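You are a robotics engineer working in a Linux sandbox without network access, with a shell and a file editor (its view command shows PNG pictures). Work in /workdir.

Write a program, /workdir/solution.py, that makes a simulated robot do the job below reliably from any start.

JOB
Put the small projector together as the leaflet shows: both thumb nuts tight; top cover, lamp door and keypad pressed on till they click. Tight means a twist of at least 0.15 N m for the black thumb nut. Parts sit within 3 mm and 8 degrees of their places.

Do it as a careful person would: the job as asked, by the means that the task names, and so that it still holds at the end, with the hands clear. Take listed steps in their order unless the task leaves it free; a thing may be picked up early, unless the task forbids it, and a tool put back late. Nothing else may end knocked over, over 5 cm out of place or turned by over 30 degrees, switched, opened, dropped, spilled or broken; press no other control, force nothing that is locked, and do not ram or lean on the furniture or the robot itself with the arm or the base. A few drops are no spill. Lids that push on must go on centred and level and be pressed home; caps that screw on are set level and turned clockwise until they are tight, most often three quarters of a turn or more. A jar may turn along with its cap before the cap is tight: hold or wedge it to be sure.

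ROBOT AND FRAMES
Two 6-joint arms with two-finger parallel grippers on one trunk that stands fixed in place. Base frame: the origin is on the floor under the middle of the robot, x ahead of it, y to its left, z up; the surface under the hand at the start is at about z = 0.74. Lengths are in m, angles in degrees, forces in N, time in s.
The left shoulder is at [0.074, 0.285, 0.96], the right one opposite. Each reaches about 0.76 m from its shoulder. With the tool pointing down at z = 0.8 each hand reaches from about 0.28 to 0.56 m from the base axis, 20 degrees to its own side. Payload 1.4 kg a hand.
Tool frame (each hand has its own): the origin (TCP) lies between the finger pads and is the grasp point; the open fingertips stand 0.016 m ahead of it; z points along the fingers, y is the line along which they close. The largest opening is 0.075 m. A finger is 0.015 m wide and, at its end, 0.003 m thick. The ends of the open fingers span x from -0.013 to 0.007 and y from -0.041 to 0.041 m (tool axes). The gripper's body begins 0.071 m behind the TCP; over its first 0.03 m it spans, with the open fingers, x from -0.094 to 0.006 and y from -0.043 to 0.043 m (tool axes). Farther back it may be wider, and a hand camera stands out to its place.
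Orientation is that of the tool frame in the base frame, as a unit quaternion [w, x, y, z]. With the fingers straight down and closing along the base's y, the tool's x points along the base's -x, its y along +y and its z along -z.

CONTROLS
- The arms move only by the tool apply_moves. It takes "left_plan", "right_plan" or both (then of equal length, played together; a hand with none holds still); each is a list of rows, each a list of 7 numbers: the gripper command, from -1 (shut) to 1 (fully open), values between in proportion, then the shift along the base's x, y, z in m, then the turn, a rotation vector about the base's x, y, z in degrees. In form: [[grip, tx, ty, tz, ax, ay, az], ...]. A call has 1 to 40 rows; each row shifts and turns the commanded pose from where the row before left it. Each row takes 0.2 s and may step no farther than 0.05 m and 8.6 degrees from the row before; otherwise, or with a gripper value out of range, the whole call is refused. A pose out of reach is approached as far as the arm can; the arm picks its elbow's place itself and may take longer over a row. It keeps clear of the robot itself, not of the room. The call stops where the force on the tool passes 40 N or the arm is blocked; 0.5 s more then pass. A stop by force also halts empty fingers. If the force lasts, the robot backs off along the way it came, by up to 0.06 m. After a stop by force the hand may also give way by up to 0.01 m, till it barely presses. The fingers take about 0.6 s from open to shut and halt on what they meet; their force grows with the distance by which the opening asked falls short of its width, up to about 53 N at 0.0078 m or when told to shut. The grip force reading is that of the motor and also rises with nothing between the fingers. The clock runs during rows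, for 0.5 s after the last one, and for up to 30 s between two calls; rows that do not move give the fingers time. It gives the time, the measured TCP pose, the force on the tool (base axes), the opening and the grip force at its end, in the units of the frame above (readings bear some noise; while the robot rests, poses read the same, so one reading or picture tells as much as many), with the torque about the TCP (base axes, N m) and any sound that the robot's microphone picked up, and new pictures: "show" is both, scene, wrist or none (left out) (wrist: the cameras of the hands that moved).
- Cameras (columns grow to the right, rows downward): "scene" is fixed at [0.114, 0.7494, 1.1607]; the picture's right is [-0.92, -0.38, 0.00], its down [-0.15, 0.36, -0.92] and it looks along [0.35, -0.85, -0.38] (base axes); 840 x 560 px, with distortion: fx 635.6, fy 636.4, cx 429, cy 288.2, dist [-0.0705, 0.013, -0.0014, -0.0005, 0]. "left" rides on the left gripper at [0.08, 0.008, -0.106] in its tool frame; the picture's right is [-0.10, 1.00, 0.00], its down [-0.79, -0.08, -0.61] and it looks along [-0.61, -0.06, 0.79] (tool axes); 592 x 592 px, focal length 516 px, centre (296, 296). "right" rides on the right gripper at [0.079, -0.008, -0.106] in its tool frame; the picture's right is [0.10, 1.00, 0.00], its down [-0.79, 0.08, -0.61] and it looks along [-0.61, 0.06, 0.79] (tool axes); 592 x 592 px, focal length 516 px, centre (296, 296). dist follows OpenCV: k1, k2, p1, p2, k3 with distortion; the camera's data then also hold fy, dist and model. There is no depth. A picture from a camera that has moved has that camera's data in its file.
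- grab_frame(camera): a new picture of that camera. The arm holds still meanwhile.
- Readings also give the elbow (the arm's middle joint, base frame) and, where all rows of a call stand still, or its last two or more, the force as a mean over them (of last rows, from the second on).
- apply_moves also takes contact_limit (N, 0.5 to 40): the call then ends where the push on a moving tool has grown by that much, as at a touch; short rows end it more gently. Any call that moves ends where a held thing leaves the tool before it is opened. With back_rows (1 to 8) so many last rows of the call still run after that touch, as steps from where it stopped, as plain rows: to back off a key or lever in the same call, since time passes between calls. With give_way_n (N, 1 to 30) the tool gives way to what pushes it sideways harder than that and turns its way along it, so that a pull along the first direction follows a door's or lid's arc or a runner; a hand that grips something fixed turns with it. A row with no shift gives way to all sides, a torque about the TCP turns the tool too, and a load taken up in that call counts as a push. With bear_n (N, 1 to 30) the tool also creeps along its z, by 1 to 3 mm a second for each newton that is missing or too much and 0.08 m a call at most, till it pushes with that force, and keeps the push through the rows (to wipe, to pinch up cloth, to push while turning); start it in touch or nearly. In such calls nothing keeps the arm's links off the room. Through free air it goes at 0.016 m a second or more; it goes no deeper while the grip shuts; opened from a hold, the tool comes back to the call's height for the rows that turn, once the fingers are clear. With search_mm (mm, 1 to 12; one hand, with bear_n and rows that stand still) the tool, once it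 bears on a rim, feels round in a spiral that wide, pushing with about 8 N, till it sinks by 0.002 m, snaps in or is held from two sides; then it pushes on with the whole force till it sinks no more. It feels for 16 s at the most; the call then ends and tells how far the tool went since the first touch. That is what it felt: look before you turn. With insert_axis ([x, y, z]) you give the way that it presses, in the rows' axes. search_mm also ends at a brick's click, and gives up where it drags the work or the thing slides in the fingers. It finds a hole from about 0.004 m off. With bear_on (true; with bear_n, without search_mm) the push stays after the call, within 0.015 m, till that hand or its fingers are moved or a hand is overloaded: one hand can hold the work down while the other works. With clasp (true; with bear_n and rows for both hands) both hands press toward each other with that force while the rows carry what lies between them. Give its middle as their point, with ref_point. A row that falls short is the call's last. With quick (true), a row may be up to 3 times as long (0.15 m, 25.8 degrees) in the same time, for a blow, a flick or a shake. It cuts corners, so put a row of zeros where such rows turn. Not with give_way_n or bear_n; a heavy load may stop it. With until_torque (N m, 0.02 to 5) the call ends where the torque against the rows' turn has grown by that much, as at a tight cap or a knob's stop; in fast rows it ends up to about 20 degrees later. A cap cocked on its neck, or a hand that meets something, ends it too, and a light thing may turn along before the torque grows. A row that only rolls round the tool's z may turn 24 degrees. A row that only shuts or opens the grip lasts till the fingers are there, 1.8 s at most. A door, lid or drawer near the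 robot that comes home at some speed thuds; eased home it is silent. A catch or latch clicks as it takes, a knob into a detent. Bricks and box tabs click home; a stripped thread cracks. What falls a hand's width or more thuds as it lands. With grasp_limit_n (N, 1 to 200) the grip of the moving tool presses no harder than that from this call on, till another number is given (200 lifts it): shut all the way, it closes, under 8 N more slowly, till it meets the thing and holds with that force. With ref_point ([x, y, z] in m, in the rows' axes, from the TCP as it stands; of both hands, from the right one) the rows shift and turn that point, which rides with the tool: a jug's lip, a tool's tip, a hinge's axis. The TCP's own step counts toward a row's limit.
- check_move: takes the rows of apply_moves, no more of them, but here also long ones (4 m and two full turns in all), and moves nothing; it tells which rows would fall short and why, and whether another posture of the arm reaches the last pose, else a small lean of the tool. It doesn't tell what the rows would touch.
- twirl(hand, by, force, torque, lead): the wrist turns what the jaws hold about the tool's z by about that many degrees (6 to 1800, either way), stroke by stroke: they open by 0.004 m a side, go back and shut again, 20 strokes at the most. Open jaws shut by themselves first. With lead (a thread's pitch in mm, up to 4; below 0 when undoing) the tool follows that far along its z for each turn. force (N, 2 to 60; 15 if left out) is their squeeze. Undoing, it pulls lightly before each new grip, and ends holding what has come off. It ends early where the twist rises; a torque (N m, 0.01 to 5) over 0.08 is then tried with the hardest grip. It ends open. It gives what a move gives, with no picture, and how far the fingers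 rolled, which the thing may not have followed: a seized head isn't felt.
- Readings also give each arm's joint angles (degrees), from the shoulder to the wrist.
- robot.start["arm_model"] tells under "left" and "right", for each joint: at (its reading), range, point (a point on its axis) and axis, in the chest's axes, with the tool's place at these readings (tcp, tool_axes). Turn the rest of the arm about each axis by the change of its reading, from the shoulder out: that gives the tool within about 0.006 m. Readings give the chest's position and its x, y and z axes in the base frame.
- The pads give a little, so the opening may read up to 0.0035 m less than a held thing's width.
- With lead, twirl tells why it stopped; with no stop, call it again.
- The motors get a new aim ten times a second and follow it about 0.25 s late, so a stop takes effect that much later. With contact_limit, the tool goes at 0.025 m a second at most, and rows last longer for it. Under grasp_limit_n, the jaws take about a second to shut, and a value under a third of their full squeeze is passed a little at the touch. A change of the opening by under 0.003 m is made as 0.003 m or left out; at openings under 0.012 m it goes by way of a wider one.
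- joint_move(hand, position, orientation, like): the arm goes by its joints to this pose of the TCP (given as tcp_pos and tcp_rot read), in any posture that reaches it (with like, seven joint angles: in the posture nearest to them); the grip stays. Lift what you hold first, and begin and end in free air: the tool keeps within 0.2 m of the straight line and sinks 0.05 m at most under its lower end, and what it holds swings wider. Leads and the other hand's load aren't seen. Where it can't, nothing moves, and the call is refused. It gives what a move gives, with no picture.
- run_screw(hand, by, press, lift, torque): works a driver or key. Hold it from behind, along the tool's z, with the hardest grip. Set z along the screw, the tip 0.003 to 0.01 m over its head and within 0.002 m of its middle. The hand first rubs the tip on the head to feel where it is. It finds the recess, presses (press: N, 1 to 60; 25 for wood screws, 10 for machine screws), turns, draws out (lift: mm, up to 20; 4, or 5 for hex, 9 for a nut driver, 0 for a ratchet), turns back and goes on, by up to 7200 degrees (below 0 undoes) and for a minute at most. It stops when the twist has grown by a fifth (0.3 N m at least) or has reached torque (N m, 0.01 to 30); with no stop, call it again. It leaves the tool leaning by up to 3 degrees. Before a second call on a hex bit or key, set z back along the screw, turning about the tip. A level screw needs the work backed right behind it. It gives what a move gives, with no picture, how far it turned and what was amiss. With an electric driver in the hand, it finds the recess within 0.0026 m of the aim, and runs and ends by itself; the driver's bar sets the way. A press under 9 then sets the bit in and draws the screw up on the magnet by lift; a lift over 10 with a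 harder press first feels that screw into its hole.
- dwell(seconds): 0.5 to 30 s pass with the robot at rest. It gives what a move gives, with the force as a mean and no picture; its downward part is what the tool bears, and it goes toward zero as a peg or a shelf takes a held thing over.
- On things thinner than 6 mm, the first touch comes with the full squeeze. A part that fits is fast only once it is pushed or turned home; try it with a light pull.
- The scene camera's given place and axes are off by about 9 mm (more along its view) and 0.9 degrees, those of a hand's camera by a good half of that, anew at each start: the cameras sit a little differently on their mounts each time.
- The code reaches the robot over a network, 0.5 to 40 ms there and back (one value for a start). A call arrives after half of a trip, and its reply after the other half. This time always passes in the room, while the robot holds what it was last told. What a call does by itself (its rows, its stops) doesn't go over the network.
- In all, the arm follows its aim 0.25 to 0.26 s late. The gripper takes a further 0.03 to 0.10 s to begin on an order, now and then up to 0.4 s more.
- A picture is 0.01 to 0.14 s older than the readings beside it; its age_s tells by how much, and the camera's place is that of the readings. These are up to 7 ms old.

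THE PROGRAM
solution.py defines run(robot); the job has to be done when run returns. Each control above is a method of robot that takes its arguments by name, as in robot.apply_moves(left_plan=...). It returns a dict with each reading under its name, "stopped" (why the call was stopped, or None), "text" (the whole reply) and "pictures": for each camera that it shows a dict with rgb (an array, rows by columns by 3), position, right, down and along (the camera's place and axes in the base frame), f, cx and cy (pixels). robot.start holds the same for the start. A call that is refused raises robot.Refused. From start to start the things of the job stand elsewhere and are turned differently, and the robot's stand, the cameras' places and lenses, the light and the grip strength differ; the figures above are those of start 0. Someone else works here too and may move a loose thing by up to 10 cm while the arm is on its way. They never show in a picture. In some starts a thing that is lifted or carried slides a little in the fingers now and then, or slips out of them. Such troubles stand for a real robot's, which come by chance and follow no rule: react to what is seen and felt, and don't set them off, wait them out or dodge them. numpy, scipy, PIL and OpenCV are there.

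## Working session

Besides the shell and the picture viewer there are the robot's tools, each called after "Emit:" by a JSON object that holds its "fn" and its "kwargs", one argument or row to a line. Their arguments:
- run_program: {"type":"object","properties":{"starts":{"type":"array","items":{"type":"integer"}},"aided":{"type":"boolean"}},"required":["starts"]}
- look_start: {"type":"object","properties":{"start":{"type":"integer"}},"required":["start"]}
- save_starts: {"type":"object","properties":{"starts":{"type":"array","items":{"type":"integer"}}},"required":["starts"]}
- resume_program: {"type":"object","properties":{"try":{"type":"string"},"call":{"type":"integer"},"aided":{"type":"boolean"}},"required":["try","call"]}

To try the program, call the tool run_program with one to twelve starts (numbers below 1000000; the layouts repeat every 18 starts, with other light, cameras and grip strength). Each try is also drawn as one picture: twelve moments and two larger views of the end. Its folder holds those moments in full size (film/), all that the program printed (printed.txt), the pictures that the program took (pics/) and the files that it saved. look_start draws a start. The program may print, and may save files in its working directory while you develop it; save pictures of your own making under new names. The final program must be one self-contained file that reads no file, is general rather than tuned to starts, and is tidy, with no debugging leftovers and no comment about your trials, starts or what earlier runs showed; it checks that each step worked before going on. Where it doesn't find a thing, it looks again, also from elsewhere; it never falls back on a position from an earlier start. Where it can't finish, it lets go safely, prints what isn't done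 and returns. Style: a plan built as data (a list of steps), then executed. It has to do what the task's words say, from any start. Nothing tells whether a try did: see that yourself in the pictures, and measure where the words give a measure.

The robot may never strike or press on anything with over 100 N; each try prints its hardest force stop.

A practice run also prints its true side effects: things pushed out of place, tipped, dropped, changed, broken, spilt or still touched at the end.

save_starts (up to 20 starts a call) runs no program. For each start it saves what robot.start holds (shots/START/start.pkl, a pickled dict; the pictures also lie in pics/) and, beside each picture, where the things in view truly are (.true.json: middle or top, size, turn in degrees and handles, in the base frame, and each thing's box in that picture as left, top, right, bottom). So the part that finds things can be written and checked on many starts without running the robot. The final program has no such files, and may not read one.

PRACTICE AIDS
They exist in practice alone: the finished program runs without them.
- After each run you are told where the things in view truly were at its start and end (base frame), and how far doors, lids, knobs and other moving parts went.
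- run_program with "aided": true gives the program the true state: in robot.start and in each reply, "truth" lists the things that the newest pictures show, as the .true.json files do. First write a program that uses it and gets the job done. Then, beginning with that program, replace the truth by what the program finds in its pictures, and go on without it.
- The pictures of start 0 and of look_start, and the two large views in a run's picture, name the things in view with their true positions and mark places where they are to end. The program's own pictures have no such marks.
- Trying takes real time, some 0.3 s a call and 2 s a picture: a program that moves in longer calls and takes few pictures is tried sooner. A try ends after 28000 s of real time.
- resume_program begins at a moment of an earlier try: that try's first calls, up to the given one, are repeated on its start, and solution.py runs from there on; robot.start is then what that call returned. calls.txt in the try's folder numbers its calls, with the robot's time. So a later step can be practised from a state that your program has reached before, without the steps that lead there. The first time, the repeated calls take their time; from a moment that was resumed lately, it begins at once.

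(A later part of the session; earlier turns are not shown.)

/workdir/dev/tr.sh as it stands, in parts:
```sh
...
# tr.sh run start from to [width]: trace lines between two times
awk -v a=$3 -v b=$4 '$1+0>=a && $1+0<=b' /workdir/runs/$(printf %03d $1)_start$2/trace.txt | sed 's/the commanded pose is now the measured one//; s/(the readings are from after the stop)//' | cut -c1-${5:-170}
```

Emit:
{"fn": "run_program", "kwargs": {
  "starts": [396,397,398,400,401,402,403,404,405,406,407,410]
}}

```text
start 396: the program ran to its end; ended at 1415 s after 961 calls; force stops 0; side effects: none; picture: runs/041_start396/film.png
truly, at the start (base frame, m): projector bottom case middle [0.421, -0.072, 0.764], turned -96.0 degrees; optical unit middle [0.386, -0.263, 0.761], turned 63.0 degrees; colour wheel cassette middle [0.275, -0.355, 0.771], turned 0.0 degrees; lamp cartridge middle [0.458, -0.535, 0.764], turned 36.0 degrees; exhaust fan middle [0.565, -0.481, 0.765], turned -16.0 degrees; lamp blower middle [0.558, -0.351, 0.748], turned 33.0 degrees; ballast card middle [0.303, -0.2, 0.758], turned -75.0 degrees; mains board middle [0.432, -0.411, 0.752], turned 102.0 degrees; small loudspeaker middle [0.499, -0.239, 0.755], turned 51.0 degrees; pleated filter middle [0.275, -0.271, 0.769], turned 0.0 degrees; video board middle [0.316, 0.122, 0.748], turned -92.0 degrees; board spacer middle [0.57, -0.13, 0.752], turned -97.0 degrees; board spacer middle [0.307, -0.001, 0.752], turned -175.0 degrees; black thumb nut middle [0.539, -0.036, 0.749], turned -8.0 degrees; black thumb nut middle [0.29, 0.217, 0.749], turned -119.0 degrees; projector top cover middle [0.451, 0.198, 0.761], turned 81.0 degrees
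truly, at the end (base frame, m): projector bottom case middle [0.403, -0.082, 0.764], turned 90.0 degrees; projector top cover middle [0.403, -0.082, 0.786], turned 90.0 degrees; lamp door middle [0.437, -0.128, 0.81], turned -90.0 degrees; keypad middle [0.368, -0.052, 0.807], turned -90.0 degrees; slotted module holder middle [0.274, -0.355, 0.748], turned -90.0 degrees
The projector is put together.
 0:18v 1:h 2:g 3:F 4:hT 14:h 18:NTgFU 20:x 22:h | step 99 real 1623 cpu 127

start 397: the program ran to its end; ended at 1656 s after 1124 calls; force stops 0; side effects: none; picture: runs/041_start397/film.png
truly, at the start (base frame, m): projector bottom case middle [0.685, 0.087, 0.764], turned -107.0 degrees; optical unit middle [0.619, -0.088, 0.761], turned -85.0 degrees; colour wheel cassette middle [0.474, -0.106, 0.771], turned 3.0 degrees; lamp cartridge middle [0.64, -0.37, 0.764], turned 122.0 degrees; exhaust fan middle [0.727, -0.098, 0.765], turned 117.0 degrees; lamp blower middle [0.543, -0.357, 0.748], turned 70.0 degrees; ballast card middle [0.582, -0.251, 0.758], turned 68.0 degrees; mains board middle [0.668, -0.231, 0.752], turned -6.0 degrees; small loudspeaker middle [0.534, 0.1, 0.755], turned 141.0 degrees; pleated filter middle [0.47, -0.022, 0.769], turned 3.0 degrees; video board middle [0.533, 0.298, 0.748], turned -96.0 degrees; board spacer middle [0.505, 0.141, 0.752], turned 110.0 degrees; board spacer middle [0.502, -0.287, 0.752], turned -167.0 degrees; black thumb nut middle [0.467, 0.078, 0.749], turned -27.0 degrees; black thumb nut middle [0.44, 0.144, 0.749], turned -86.0 degrees; projector top cover middle [0.792, 0.363, 0.761], turned 159.0 degrees
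truly, at the end (base frame, m): projector bottom case middle [0.511, -0.438, 0.764], turned 91.0 degrees; projector top cover middle [0.511, -0.438, 0.786], turned 91.0 degrees; lamp door middle [0.546, -0.484, 0.81], turned -89.0 degrees
The projector is put together.
 0:11v 1:hh 3:gTFh 4:h 8:Th 10:h 12:h 13:h 14:h 16:h 18:h 20:hx 22:h | step 99 real 1766 cpu 113

start 398: the program ran to its end; ended at 1565 s after 1058 calls; force stops 0; side effects: none; picture: runs/041_start398/film.png
truly, at the start (base frame, m): projector bottom case middle [0.545, -0.1, 0.764], turned -90.0 degrees; optical unit middle [0.699, -0.087, 0.761], turned 41.0 degrees; colour wheel cassette middle [0.447, -0.358, 0.771], turned 3.0 degrees; lamp cartridge middle [0.401, -0.574, 0.764], turned -111.0 degrees; exhaust fan middle [0.407, -0.226, 0.765], turned 28.0 degrees; lamp blower middle [0.603, -0.474, 0.748], turned 122.0 degrees; ballast card middle [0.732, -0.295, 0.758], turned -15.0 degrees; mains board middle [0.567, -0.352, 0.752], turned 7.0 degrees; small loudspeaker middle [0.534, -0.232, 0.755], turned 1.0 degrees; pleated filter middle [0.443, -0.274, 0.769], turned 3.0 degrees; video board middle [0.508, 0.1, 0.748], turned -109.0 degrees; board spacer middle [0.409, -0.078, 0.752], turned -41.0 degrees; board spacer middle [0.529, -0.284, 0.752], turned 72.0 degrees; black thumb nut middle [0.406, -0.03, 0.749], turned -151.0 degrees; black thumb nut middle [0.416, 0.272, 0.749], turned -77.0 degrees; projector top cover middle [0.685, 0.142, 0.761], turned -81.0 degrees
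truly, at the end (base frame, m): projector bottom case middle [0.497, -0.116, 0.764], turned 138.0 degrees; projector top cover middle [0.497, -0.116, 0.786], turned 138.0 degrees; lamp door middle [0.554, -0.122, 0.81], turned -43.0 degrees; keypad middle [0.451, -0.121, 0.807], turned 137.0 degrees; slotted module holder middle [0.446, -0.358, 0.748], turned -87.0 degrees
The projector is put together.
 0:11v 1:hhhh 3:h 6:h 7:gTFRhh 14:x 16:h 18:h 22:h | step 99 real 1701 cpu 115

start 400: the program ran to its end; ended at 1597 s after 1074 calls; force stops 0; side effects: none; picture: runs/041_start400/film.png
truly, at the start (base frame, m): projector bottom case middle [0.561, -0.085, 0.764], turned 90.0 degrees; optical unit middle [0.416, -0.179, 0.761], turned -124.0 degrees; colour wheel cassette middle [0.425, -0.355, 0.771], turned 0.0 degrees; lamp cartridge middle [0.585, -0.321, 0.764], turned -121.0 degrees; exhaust fan middle [0.541, -0.485, 0.765], turned 80.0 degrees; lamp blower middle [0.68, -0.294, 0.748], turned 91.0 degrees; ballast card middle [0.487, -0.517, 0.758], turned 102.0 degrees; mains board middle [0.746, -0.39, 0.752], turned 10.0 degrees; small loudspeaker middle [0.363, -0.307, 0.755], turned 93.0 degrees; pleated filter middle [0.425, -0.271, 0.769], turned 0.0 degrees; video board middle [0.51, 0.119, 0.748], turned 73.0 degrees; board spacer middle [0.715, -0.141, 0.752], turned -147.0 degrees; board spacer middle [0.424, -0.082, 0.752], turned -9.0 degrees; black thumb nut middle [0.534, 0.225, 0.749], turned -50.0 degrees; black thumb nut middle [0.377, 0.13, 0.749], turned 120.0 degrees; projector top cover middle [0.652, 0.228, 0.761], turned -93.0 degrees
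truly, at the end (base frame, m): projector bottom case middle [0.46, -0.109, 0.764], turned 105.0 degrees; projector top cover middle [0.46, -0.109, 0.786], turned 105.0 degrees; lamp door middle [0.505, -0.144, 0.81], turned -75.0 degrees; keypad middle [0.419, -0.089, 0.807], turned 105.0 degrees; slotted module holder middle [0.425, -0.355, 0.748], turned -90.0 degrees
The projector is put together.
 0:15v 1:hhh 6:h 7:xxxx 8:h 12:hTgF 14:hxxx 18:h 22:h | step 99 real 1754 cpu 103

start 401: the program ran to its end; ended at 1550 s after 1060 calls; force stops 0; side effects: none; picture: runs/041_start401/film.png
truly, at the start (base frame, m): projector bottom case middle [0.545, 0.0, 0.764], turned -90.0 degrees; optical unit middle [0.686, 0.002, 0.761], turned 25.0 degrees; colour wheel cassette middle [0.419, -0.27, 0.771], turned 1.0 degrees; lamp cartridge middle [0.648, -0.418, 0.764], turned -163.0 degrees; exhaust fan middle [0.549, -0.408, 0.765], turned -81.0 degrees; lamp blower middle [0.532, -0.267, 0.748], turned 178.0 degrees; ballast card middle [0.436, -0.477, 0.758], turned -96.0 degrees; mains board middle [0.409, -0.092, 0.752], turned -75.0 degrees; small loudspeaker middle [0.699, -0.139, 0.755], turned 28.0 degrees; pleated filter middle [0.417, -0.186, 0.769], turned 1.0 degrees; video board middle [0.449, 0.199, 0.748], turned -71.0 degrees; board spacer middle [0.414, 0.064, 0.752], turned 154.0 degrees; board spacer middle [0.487, 0.323, 0.752], turned -93.0 degrees; black thumb nut middle [0.515, -0.143, 0.749], turned 163.0 degrees; black thumb nut middle [0.364, 0.218, 0.749], turned -112.0 degrees; projector top cover middle [0.609, 0.252, 0.761], turned -89.0 degrees
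truly, at the end (base frame, m): projector bottom case middle [0.436, -0.035, 0.764], turned 92.0 degrees; projector top cover middle [0.436, -0.035, 0.786], turned 92.0 degrees; lamp door middle [0.472, -0.08, 0.81], turned 92.0 degrees; keypad middle [0.4, -0.006, 0.807], turned -88.0 degrees; slotted module holder middle [0.418, -0.27, 0.748], turned -88.0 degrees
The projector is put together.
 0:13v 1:hhhhh 3:h 5:h 10:h 18:h 20:x 22:h | step 99 real 1666 cpu 109

start 402: the program ran to its end; ended at 2328 s after 1553 calls; force stops 2, the hardest at 40 N; side effects: none; picture: runs/041_start402/film.png
truly, at the start (base frame, m): projector bottom case middle [0.411, 0.021, 0.764], turned -90.0 degrees; optical unit middle [0.613, -0.217, 0.761], turned -47.0 degrees; colour wheel cassette middle [0.361, -0.297, 0.771], turned -6.0 degrees; lamp cartridge middle [0.552, -0.07, 0.764], turned -3.0 degrees; exhaust fan middle [0.327, -0.431, 0.747], turned 153.0 degrees; lamp blower middle [0.444, -0.48, 0.748], turned -40.0 degrees; ballast card middle [0.471, -0.321, 0.758], turned 39.0 degrees; mains board middle [0.581, -0.364, 0.752], turned -46.0 degrees; small loudspeaker middle [0.508, -0.125, 0.755], turned 22.0 degrees; pleated filter middle [0.37, -0.214, 0.769], turned -6.0 degrees; video board middle [0.584, 0.053, 0.748], turned 41.0 degrees; board spacer middle [0.525, -0.182, 0.752], turned -168.0 degrees; black thumb nut middle [0.305, -0.149, 0.749], turned 44.0 degrees; black thumb nut middle [0.332, 0.383, 0.749], turned 39.0 degrees; projector top cover middle [0.558, 0.25, 0.761], turned -90.0 degrees; keypad middle [0.426, 0.255, 0.746], turned -84.0 degrees
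truly, at the end (base frame, m): projector bottom case middle [0.411, 0.009, 0.764], turned 76.0 degrees; projector top cover middle [0.411, 0.009, 0.786], turned 76.0 degrees; lamp door middle [0.433, -0.043, 0.81], turned 76.0 degrees; keypad middle [0.384, 0.047, 0.807], turned -104.0 degrees; slotted module holder middle [0.36, -0.298, 0.748], turned -96.0 degrees
The projector is put together.
 0:14v 1:h 2:TTgFggFURTTTgFgFUTgFFUhgTFhh 3:hTx 4:hTgFhh 7:hh 8:TgF 9:h 13:h 14:x | step 99 real 2318 cpu 217

start 403: the program ran to its end; ended at 1519 s after 1002 calls; force stops 0; side effects: none; picture: runs/041_start403/film.png
truly, at the start (base frame, m): projector bottom case middle [0.617, 0.023, 0.764], turned 172.0 degrees; optical unit middle [0.705, -0.156, 0.761], turned -164.0 degrees; colour wheel cassette middle [0.413, -0.277, 0.771], turned -2.0 degrees; lamp cartridge middle [0.533, -0.128, 0.764], turned 146.0 degrees; exhaust fan middle [0.628, -0.239, 0.765], turned 178.0 degrees; lamp blower middle [0.504, -0.359, 0.748], turned -9.0 degrees; ballast card middle [0.61, -0.302, 0.758], turned -139.0 degrees; mains board middle [0.709, -0.272, 0.752], turned -102.0 degrees; small loudspeaker middle [0.437, -0.122, 0.755], turned 106.0 degrees; pleated filter middle [0.415, -0.193, 0.769], turned -2.0 degrees; video board middle [0.42, 0.09, 0.748], turned -89.0 degrees; board spacer middle [0.39, -0.037, 0.752], turned 69.0 degrees; board spacer middle [0.454, -0.077, 0.752], turned 59.0 degrees; black thumb nut middle [0.366, 0.359, 0.749], turned 115.0 degrees; black thumb nut middle [0.504, 0.257, 0.749], turned 105.0 degrees; projector top cover middle [0.637, 0.29, 0.761], turned -88.0 degrees
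truly, at the end (base frame, m): projector bottom case middle [0.442, 0.063, 0.764], turned 90.0 degrees; optical unit middle [0.489, 0.097, 0.769], turned 90.0 degrees; projector top cover middle [0.442, 0.063, 0.786], turned 89.0 degrees; lamp door middle [0.475, 0.016, 0.81], turned 89.0 degrees; keypad middle [0.407, 0.093, 0.807], turned 89.0 degrees; slotted module holder middle [0.411, -0.275, 0.748], turned -91.0 degrees
The projector is put together.
 0:16v 1:hhh 3:h 8:h 9:hx 10:h 13:x 14:x 16:xx 20:xx | step 99 real 1692 cpu 119

start 404: the program ran to its end; ended at 1486 s after 1004 calls; force stops 0; side effects: none; picture: runs/041_start404/film.png
truly, at the start (base frame, m): projector bottom case middle [0.545, -0.023, 0.764], turned -90.0 degrees; optical unit middle [0.549, -0.211, 0.761], turned -160.0 degrees; colour wheel cassette middle [0.423, -0.27, 0.771], turned -2.0 degrees; lamp cartridge middle [0.546, -0.327, 0.764], turned 177.0 degrees; exhaust fan middle [0.423, -0.228, 0.773], turned 32.0 degrees; lamp blower middle [0.659, -0.194, 0.748], turned 79.0 degrees; ballast card middle [0.703, -0.417, 0.758], turned 170.0 degrees; mains board middle [0.491, -0.483, 0.752], turned -108.0 degrees; small loudspeaker middle [0.425, -0.067, 0.755], turned 136.0 degrees; pleated filter middle [0.426, -0.186, 0.769], turned -2.0 degrees; video board middle [0.446, 0.198, 0.748], turned -104.0 degrees; board spacer middle [0.444, 0.066, 0.752], turned 23.0 degrees; board spacer middle [0.41, -0.023, 0.752], turned 108.0 degrees; black thumb nut middle [0.398, 0.058, 0.749], turned 105.0 degrees; black thumb nut middle [0.38, 0.234, 0.749], turned 172.0 degrees; projector top cover middle [0.598, 0.249, 0.761], turned -88.0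 degrees
truly, at the end (base frame, m): projector bottom case middle [0.468, -0.496, 0.764], turned 91.0 degrees; projector top cover middle [0.468, -0.496, 0.786], turned 91.0 degrees; lamp door middle [0.503, -0.542, 0.81], turned 91.0 degrees; keypad middle [0.432, -0.467, 0.807], turned -89.0 degrees; slotted module holder middle [0.422, -0.27, 0.748], turned -92.0 degrees
The projector is put together.
 0:14v 1:hh 7:h 13:h 16:h 18:TgFh 20:h 22:hxxx | step 99 real 1630 cpu 105

start 405: the program ran to its end; ended at 1351 s after 911 calls; force stops 0; side effects: none; picture: runs/041_start405/film.png
truly, at the start (base frame, m): projector bottom case middle [0.496, -0.174, 0.764], turned 166.0 degrees; optical unit middle [0.337, -0.586, 0.761], turned 162.0 degrees; colour wheel cassette middle [0.34, -0.403, 0.771], turned -7.0 degrees; lamp cartridge middle [0.514, -0.571, 0.764], turned -162.0 degrees; exhaust fan middle [0.29, -0.223, 0.765], turned 99.0 degrees; lamp blower middle [0.302, -0.126, 0.748], turned 162.0 degrees; ballast card middle [0.408, -0.38, 0.762], turned 165.0 degrees; mains board middle [0.572, -0.369, 0.752], turned 71.0 degrees; small loudspeaker middle [0.484, -0.336, 0.755], turned -151.0 degrees; pleated filter middle [0.351, -0.319, 0.769], turned -7.0 degrees; video board middle [0.388, 0.021, 0.748], turned -86.0 degrees; board spacer middle [0.341, -0.258, 0.752], turned 69.0 degrees; board spacer middle [0.479, -0.396, 0.752], turned -62.0 degrees; black thumb nut middle [0.363, 0.129, 0.749], turned 28.0 degrees; black thumb nut middle [0.304, 0.163, 0.749], turned 15.0 degrees; projector top cover middle [0.522, 0.099, 0.761], turned -85.0 degrees
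truly, at the end (base frame, m): projector bottom case middle [0.477, -0.178, 0.764], turned 105.0 degrees; projector top cover middle [0.477, -0.178, 0.786], turned 105.0 degrees; lamp door middle [0.522, -0.214, 0.81], turned -75.0 degrees; keypad middle [0.435, -0.158, 0.807], turned -75.0 degrees; slotted module holder middle [0.339, -0.403, 0.748], turned -97.0 degrees
The projector is put together.
 0:22v 1:h 13:TgF 14:x 18:h 22:h | step 99 real 1532 cpu 116

start 406: the program ran to its end; ended at 1449 s after 971 calls; force stops 0; side effects: none; picture: runs/041_start406/film.png
truly, at the start (base frame, m): projector bottom case middle [0.445, -0.05, 0.764], turned -90.0 degrees; optical unit middle [0.444, -0.214, 0.761], turned -88.0 degrees; colour wheel cassette middle [0.331, -0.294, 0.771], turned 0.0 degrees; lamp cartridge middle [0.568, -0.22, 0.764], turned 42.0 degrees; exhaust fan middle [0.305, -0.457, 0.765], turned -8.0 degrees; lamp blower middle [0.318, -0.109, 0.748], turned -55.0 degrees; ballast card middle [0.474, -0.324, 0.758], turned 32.0 degrees; mains board middle [0.414, -0.52, 0.752], turned 99.0 degrees; small loudspeaker middle [0.563, -0.328, 0.755], turned -65.0 degrees; pleated filter middle [0.33, -0.21, 0.769], turned 0.0 degrees; video board middle [0.579, -0.006, 0.748], turned 85.0 degrees; board spacer middle [0.387, 0.088, 0.752], turned 98.0 degrees; board spacer middle [0.369, 0.167, 0.752], turned -121.0 degrees; black thumb nut middle [0.323, 0.031, 0.749], turned 172.0 degrees; black thumb nut middle [0.347, 0.307, 0.749], turned 65.0 degrees; projector top cover middle [0.542, 0.188, 0.761], turned 85.0 degrees
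truly, at the end (base frame, m): projector bottom case middle [0.403, -0.039, 0.764], turned 44.0 degrees; projector top cover middle [0.403, -0.039, 0.786], turned 44.0 degrees; lamp door middle [0.394, -0.095, 0.81], turned 44.0 degrees; keypad middle [0.401, 0.007, 0.807], turned -137.0 degrees; slotted module holder middle [0.33, -0.294, 0.748], turned -90.0 degrees
The projector is put together.
 0:16v 1:gTFhh 7:x 11:x 12:gTF 13:h 16:xx 20:xxxx 22:x | step 99 real 1675 cpu 122

start 407: the program ran to its end; ended at 1841 s after 1281 calls; force stops 0; side effects: mini cover is still touched; picture: runs/041_start407/film.png
truly, at the start (base frame, m): projector bottom case middle [0.607, -0.149, 0.764], turned -160.0 degrees; optical unit middle [0.677, -0.541, 0.761], turned 29.0 degrees; colour wheel cassette middle [0.425, -0.355, 0.771], turned 0.0 degrees; lamp cartridge middle [0.578, -0.523, 0.764], turned 23.0 degrees; exhaust fan middle [0.427, -0.511, 0.765], turned -163.0 degrees; lamp blower middle [0.644, -0.431, 0.748], turned 1.0 degrees; ballast card middle [0.362, -0.457, 0.758], turned 133.0 degrees; mains board middle [0.633, -0.312, 0.752], turned 89.0 degrees; small loudspeaker middle [0.531, -0.445, 0.755], turned -14.0 degrees; pleated filter middle [0.425, -0.271, 0.769], turned 0.0 degrees; video board middle [0.382, 0.091, 0.748], turned -100.0 degrees; board spacer middle [0.371, -0.227, 0.752], turned -20.0 degrees; board spacer middle [0.386, -0.108, 0.752], turned -157.0 degrees; black thumb nut middle [0.36, 0.218, 0.749], turned -151.0 degrees; black thumb nut middle [0.445, 0.332, 0.749], turned 145.0 degrees; projector top cover middle [0.631, 0.148, 0.761], turned -6.0 degrees
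truly, at the end (base frame, m): projector bottom case middle [0.563, -0.298, 0.764], turned 87.0 degrees; optical unit middle [0.611, -0.266, 0.769], turned 87.0 degrees; colour wheel cassette middle [0.59, -0.308, 0.771], turned -2.0 degrees; lamp cartridge middle [0.595, -0.346, 0.772], turned 88.0 degrees; lamp blower middle [0.532, -0.363, 0.756], turned 177.0 degrees; ballast card middle [0.498, -0.355, 0.766], turned -93.0 degrees; mains board middle [0.528, -0.277, 0.76], turned -93.0 degrees; small loudspeaker middle [0.531, -0.207, 0.763], turned 178.0 degrees; pleated filter middle [0.595, -0.212, 0.769], turned -3.0 degrees; video board middle [0.528, -0.275, 0.786], turned -93.0 degrees; board spacer middle [0.526, -0.327, 0.766], turned 138.0 degrees; black thumb nut middle [0.531, -0.225, 0.789], turned 147.0 degrees; black thumb nut middle [0.526, -0.327, 0.789], turned -91.0 degrees; projector top cover middle [0.471, -0.555, 0.796], turned 27.0 degrees; lamp door middle [0.547, 0.298, 0.749], turned -33.0 degrees; keypad middle [0.57, 0.003, 0.746], turned 168.0 degrees
Could not put on the top cover: there is no room for the top cover. Neither this nor the 5 steps after it are done.
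Could not take the hands clear: there is no room for the top cover.
 0:17v 1:hhTgFgTFhh 2:x 3:h 9:xxxxxxxxxxxxxxxxxxxxxxTTh 12:xx 14:h 16:h 18:hBTTTTTTTTTTTTTTTTTTTT 99:TTTTTTTTTTTTTTTTTTTT | step 99 real 2161 cpu 184

start 410: the program ran to its end; ended at 1668 s after 1113 calls; force stops 0; side effects: none; picture: runs/041_start410/film.png
truly, at the start (base frame, m): projector bottom case middle [0.669, 0.039, 0.764], turned 173.0 degrees; optical unit middle [0.486, 0.009, 0.761], turned -137.0 degrees; colour wheel cassette middle [0.475, -0.255, 0.771], turned 0.0 degrees; lamp cartridge middle [0.808, -0.338, 0.764], turned 147.0 degrees; exhaust fan middle [0.596, -0.176, 0.765], turned 49.0 degrees; lamp blower middle [0.722, -0.367, 0.748], turned 175.0 degrees; ballast card middle [0.508, -0.389, 0.758], turned -62.0 degrees; mains board middle [0.755, -0.174, 0.752], turned -116.0 degrees; small loudspeaker middle [0.428, -0.083, 0.755], turned -42.0 degrees; pleated filter middle [0.475, -0.171, 0.769], turned 0.0 degrees; video board middle [0.535, 0.228, 0.748], turned -79.0 degrees; board spacer middle [0.535, -0.129, 0.752], turned -91.0 degrees; board spacer middle [0.434, 0.133, 0.752], turned -59.0 degrees; black thumb nut middle [0.505, 0.108, 0.749], turned -86.0 degrees; black thumb nut middle [0.529, 0.35, 0.749], turned -51.0 degrees; projector top cover middle [0.686, 0.284, 0.761], turned -101.0 degrees
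truly, at the end (base frame, m): projector bottom case middle [0.48, -0.501, 0.764], turned 91.0 degrees; projector top cover middle [0.48, -0.501, 0.786], turned 91.0 degrees; lamp door middle [0.515, -0.546, 0.81], turned 91.0 degrees; keypad middle [0.445, -0.471, 0.807], turned -89.0 degrees; slotted module holder middle [0.474, -0.255, 0.748], turned -90.0 degrees
The projector is put together.
 0:10v 1:hh 4:h 5:Rh 6:h 8:hTgF 12:h 13:h 14:h 16:h 18:h 20:h 22:h | step 99 real 1759 cpu 109
```

```bash
cd /workdir; awk '/STEP 18 /{p=1} p' runs/041_start407/trace.txt | cut -c1-200 | head -32; echo; awk '/STEP 2 /{p=1} /STEP 3 /{p=0} p' runs/041_start402/trace.txt | sed 's/the commanded pose is now the measured one//; s/(the readings are from after the stop)//' | cut -c1-170 | head -64
```

```text
1744.6 STEP 18 put on the top cover call 1198
1748.7     scan#209 right video:2.1 mains:1.4 case:2.4 nut 1:1.5 holder:2.8 lamp:2.1 wheel:2.3 fan:2.1 spacer 1:1.8 ballast:2.0 blower:2.5 optics:1.9 | missing 0
1751.4     scan#210 right video:2.1 case:2.4 lamp:2.1 holder:2.8 blower:2.5 wheel:2.3 fan:2.1 | missing 0
1751.4   PICK cover right at [625.5 151.1] tilt 56 w 17 
1756.7     see#211 cover 0.75/0.66/443 d2.0,0.2 | keypad 0.91/0.88/96 d1.0,0.1
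1760.3     settled [ 0.1 -0.8 -0.5  0.1 -0.1 -0. ] 4s
1762.0     descended [ 0.3 -0.5  2.5  0.2 -0.3  0. ]
1762.9     closed 16.5 53.2
1763.8     see#212 cover 0.47/0.46/94 d2.0,0.5 | keypad 0.19/0.17/373 d0.6,0.0 REJ
1763.8   SET cover [ 496. -552.] 15 lean 0
1775.1     see#213 cover~ 0.46/0.46/123 d7.9,4.8
1778.7     settled [-1.8  0.8 -2.5  0.1  0.3 -0.2] 4s
1780.7     descended [-4.7  1.5 -6.7 -0.2  2.2 -0.8]
1780.7   BLOCK 2100
1780.7   TROUBLE the top cover does not come down to the bench
1780.7   RECOVER None
1782.0     see#214 cover 0.44/0.47/112 d0.5,0.3
1782.0   TROUBLE there is no room for the top cover
1782.0   RECOVER None
1783.5     see#215 cover~ 0.45/0.41/115 d0.4,0.2
1783.5   TROUBLE there is no room for the top cover
1783.5   RECOVER None
1785.2     see#216 cover 0.46/0.38/115 d0.1,0.1
1785.2   TROUBLE there is no room for the top cover
1785.2   RECOVER None
1787.0     see#217 cover 0.49/0.43/109 d0.0,0.0
1787.0   TROUBLE there is no room for the top cover
1787.0   RECOVER None
1788.7     see#218 cover 0.42/0.22/136 d0.1,0.1 REJ
1788.7   TROUBLE there is no room for the top cover
1788.7   RECOVER None
1790.5     see#219 cover 0.44/0.26/139 d0.5,0.5 REJ

 150.2 STEP 2 fit the colour wheel call 79
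 150.2   PICK wheel right at [ 343.6 -304.2] tilt 0 w 44 
 165.8     see#20 case 0.92/0.91/338 d1.5,0.1 | holder 0.93/0.68/547 d1.1,0.1 | ballast 0.71/0.68/113 d0.8,0.1 | filter 0.81/0.76/435 d0.3,0.1 | wheel 0.95/0.91/303 d0.1,
 169.1     settled [ 0.1  0.1  0.9 -0.1 -0.2  0.2] 3s
 170.3     descended [ 0.  -0.   0.9 -0.  -0.3  0.1]
 171.6     closed 43.5 29.8
 172.4     see#21 wheel 0.95/0.93/349 d0.7,1.0 | holder 0.95/0.88/413 d1.6,0.2 | filter 0.79/0.72/413 d0.5,0.1 | spacer 2 0.97/0.94/73 d0.2,0.3
 172.4   INSERT wheel right tilt -0
 174.3       ! apply_moves {} {'stopped': 'stopped in row 5 (right hand): the held thing left the tool; '}
 174.3   TROUBLE stopped in row 5 (right hand): the held thing left the tool; 
 174.3   RECOVER None
 175.2   TROUBLE the colour wheel is not where it was
 175.2   RECOVER wheel
 175.2   FORGET wheel
 177.8   FIND case ['wheel']
 177.8   FORGET ballast
 177.8     scan#22 right video:1.7 case:2.5 nut 1:1.8 keypad:2.6 holder:1.8 lamp:2.2 filter:3.1 spacer 1:1.9 speaker:2.0 spacer 2:2.1 cover:2.9 | missing 2
 181.6     scan#23 right video:1.7 mains:2.0 case:2.5 nut 1:1.8 keypad:2.6 holder:1.8 lamp:2.2 filter:3.1 wheel:1.4 optics:1.9 door:2.8 spacer 1:1.9 speaker:2.0 spacer 2:
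 186.4     scan#24 right video:1.7 mains:2.0 case:2.5 nut 1:1.8 keypad:2.6 holder:1.8 lamp:2.2 filter:3.1 optics:1.9 door:2.8 spacer 1:1.9 speaker:2.0 blower:2.6 spacer 2
 190.6     scan#25 right video:1.7 mains:2.0 case:2.5 holder:1.8 lamp:2.2 filter:3.1 spacer 2:2.1 spacer 1:1.9 speaker:2.0 blower:2.6 optics:1.9 | missing 1
 196.3     scan#26 right mains:2.0 case:2.5 holder:1.8 lamp:2.2 filter:3.1 optics:1.9 fan:1.7 spacer 1:1.9 speaker:2.0 blower:2.6 spacer 2:2.1 | missing 1
 199.5     scan#27 right mains:2.0 spacer 1:1.9 speaker:2.0 holder:1.8 blower:2.6 filter:3.1 optics:1.9 fan:1.7 | missing 1
 205.6     scan#28 right video:1.7 case:2.5 door:2.8 keypad:2.6 spacer 1:1.9 speaker:2.0 lamp:2.2 cover:2.9 | missing 1
 209.0     scan#29 right video:1.7 case:2.5 lamp:2.2 optics:1.9 cover:2.9 | missing 1
 213.6     scan#30 right mains:2.0 | missing 1
 217.4     scan#31 right mains:2.0 holder:1.8 blower:2.6 fan:1.7 | missing 1
 225.7     scan#32 left door:2.8 keypad:2.6 cover:2.9 | missing 1
 228.5     scan#33 left door:2.8 cover:2.9 | missing 1
 233.3     scan#34 left video:1.7 case:2.5 door:2.8 keypad:2.6 nut 2:1.5 cover:2.9 | missing 1
 237.3     scan#35 left video:1.7 lamp:2.2 case:2.5 cover:2.9 | missing 1
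 241.0     scan#36 left door:2.8 cover:2.9 | missing 1
 245.3     scan#37 left nut 2:1.5 | missing 1
 253.0     scan#38 left mains:2.0 case:2.5 nut 1:1.8 holder:1.8 lamp:2.2 filter:3.1 optics:1.9 fan:1.7 spacer 1:1.9 speaker:2.0 blower:2.6 spacer 2:2.1 | missing 1
 256.3     scan#39 left mains:2.0 case:2.5 nut 1:1.8 holder:1.8 lamp:2.2 filter:3.1 optics:1.9 fan:1.7 spacer 1:1.9 speaker:2.0 blower:2.6 spacer 2:2.1 | missing 1
 261.3     scan#40 left video:1.7 case:2.5 speaker:2.0 lamp:2.2 optics:1.9 cover:2.9 | missing 1
 265.3     scan#41 left door:2.8 cover:2.9 | missing 1
 270.6     scan#42 left video:1.7 mains:2.0 case:2.5 nut 1:1.8 keypad:2.6 holder:1.8 lamp:2.2 filter:3.1 optics:1.9 fan:1.7 spacer 1:1.9 speaker:2.0 spacer 2:2.1 cover:2.
 275.9     scan#43 left mains:2.0 case:2.5 holder:1.8 lamp:2.2 filter:3.1 optics:1.9 fan:1.7 spacer 1:1.9 speaker:2.0 blower:2.6 spacer 2:2.1 | missing 1
 285.7     scan#44 right mains:2.0 optics:1.9 | missing 1
 289.1     scan#45 right lamp:2.2 mains:2.0 optics:1.9 | missing 1
 294.9   FORGET wheel
 294.9     scan#46 right mains:2.0 holder:1.8 blower:2.6 ballast:1.4 optics:1.9 fan:1.7 | missing 1
 294.9     scan#47 right mains:2.0 holder:1.8 blower:2.6 ballast:1.4 optics:1.9 fan:1.7 | missing 1
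 300.8     scan#48 right mains:2.0 holder:1.8 lamp:2.2 filter:3.1 optics:1.9 fan:1.7 spacer 1:1.9 speaker:2.0 ballast:1.4 blower:2.6 spacer 2:2.1 | missing 1
 304.1     scan#49 right video:1.7 mains:2.0 case:2.5 nut 1:1.8 holder:1.8 lamp:2.2 filter:3.1 optics:1.9 spacer 1:1.9 speaker:2.0 ballast:1.4 blower:2.6 spacer 2:2.1 cov
 309.6     scan#50 right mains:2.0 case:2.5 holder:1.8 lamp:2.2 filter:3.1 optics:1.9 fan:1.7 spacer 1:1.9 speaker:2.0 blower:2.6 spacer 2:2.1 | missing 1
 315.7     scan#51 right video:1.7 case:2.5 door:2.8 keypad:2.6 spacer 1:1.9 speaker:2.0 lamp:2.2 cover:2.9 | missing 1
 321.6     scan#52 right mains:2.0 spacer 1:1.9 speaker:2.0 holder:1.8 blower:2.6 filter:3.1 optics:1.9 fan:1.7 | missing 1
 325.8     scan#53 right mains:2.0 optics:1.9 | missing 1
 329.5     scan#54 right video:1.7 case:2.5 lamp:2.2 optics:1.9 cover:2.9 | missing 1
 333.2     scan#55 right video:1.7 case:2.5 door:2.8 keypad:2.6 nut 2:1.5 cover:2.9 | missing 1
 338.4     scan#56 right video:1.7 mains:2.0 case:2.5 nut 1:1.8 holder:1.8 lamp:2.2 filter:3.1 optics:1.9 fan:1.7 spacer 1:1.9 speaker:2.0 spacer 2:2.1 cover:2.9 | missin
 348.6     scan#57 left door:2.8 cover:2.9 | missing 1
 352.7     scan#58 left door:2.8 cover:2.9 | missing 1
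 357.3     scan#59 left nut 2:1.5 door:2.8 keypad:2.6 cover:2.9 | missing 1
 362.4     scan#60 left video:1.7 case:2.5 cover:2.9 | missing 1
 366.1     scan#61 left door:2.8 cover:2.9 | missing 1
 372.6     scan#62 right mains:2.0 blower:2.6 | missing 1
 376.5     scan#63 right lamp:2.2 mains:2.0 optics:1.9 | missing 1
 380.3     scan#64 right mains:2.0 | missing 1
 384.9     scan#65 right mains:2.0 holder:1.8 blower:2.6 ballast:1.4 filter:3.1 optics:1.9 fan:1.7 | missing 1
 396.5     scan#66 right video:1.7 case:2.5 door:2.8 keypad:2.6 speaker:2.0 lamp:2.2 nut 2:1.5 cover:2.9 | missing 1
 402.5     scan#67 right video:1.7 mains:2.0 case:2.5 lamp:2.2 optics:1.9 cover:2.9 | missing 1
 405.7     scan#68 right video:1.7 mains:2.0 case:2.5 lamp:2.2 optics:1.9 | missing 1
```

```bash
cd /workdir && ls && wc -l src/*.py && diff -r src src_041 && echo same
```

```text
case_fit.pkl
case_fit2.pkl
crop.py
d0
d1
dev
err.pkl
kin0.py
layouts.txt
mk.sh
mkr.sh
mont.py
pics
runs
shots
shots0.pkl
shots1.pkl
shots6.pkl
shots8.pkl
solution.py
src
src_031
src_035
src_036
src_037
src_038
src_041
start0
t.py
v
   149 src/a_geom.py
   105 src/b_solids.py
   186 src/c_parts.py
   262 src/d_fit.py
   194 src/e_find.py
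   335 src/e_map.py
   161 src/f_room.py
   280 src/g_arm.py
   485 src/h_plan.py
   252 src/i_scout.py
   450 src/j_job.py
    66 src/k_run.py
  2925 total
same
```

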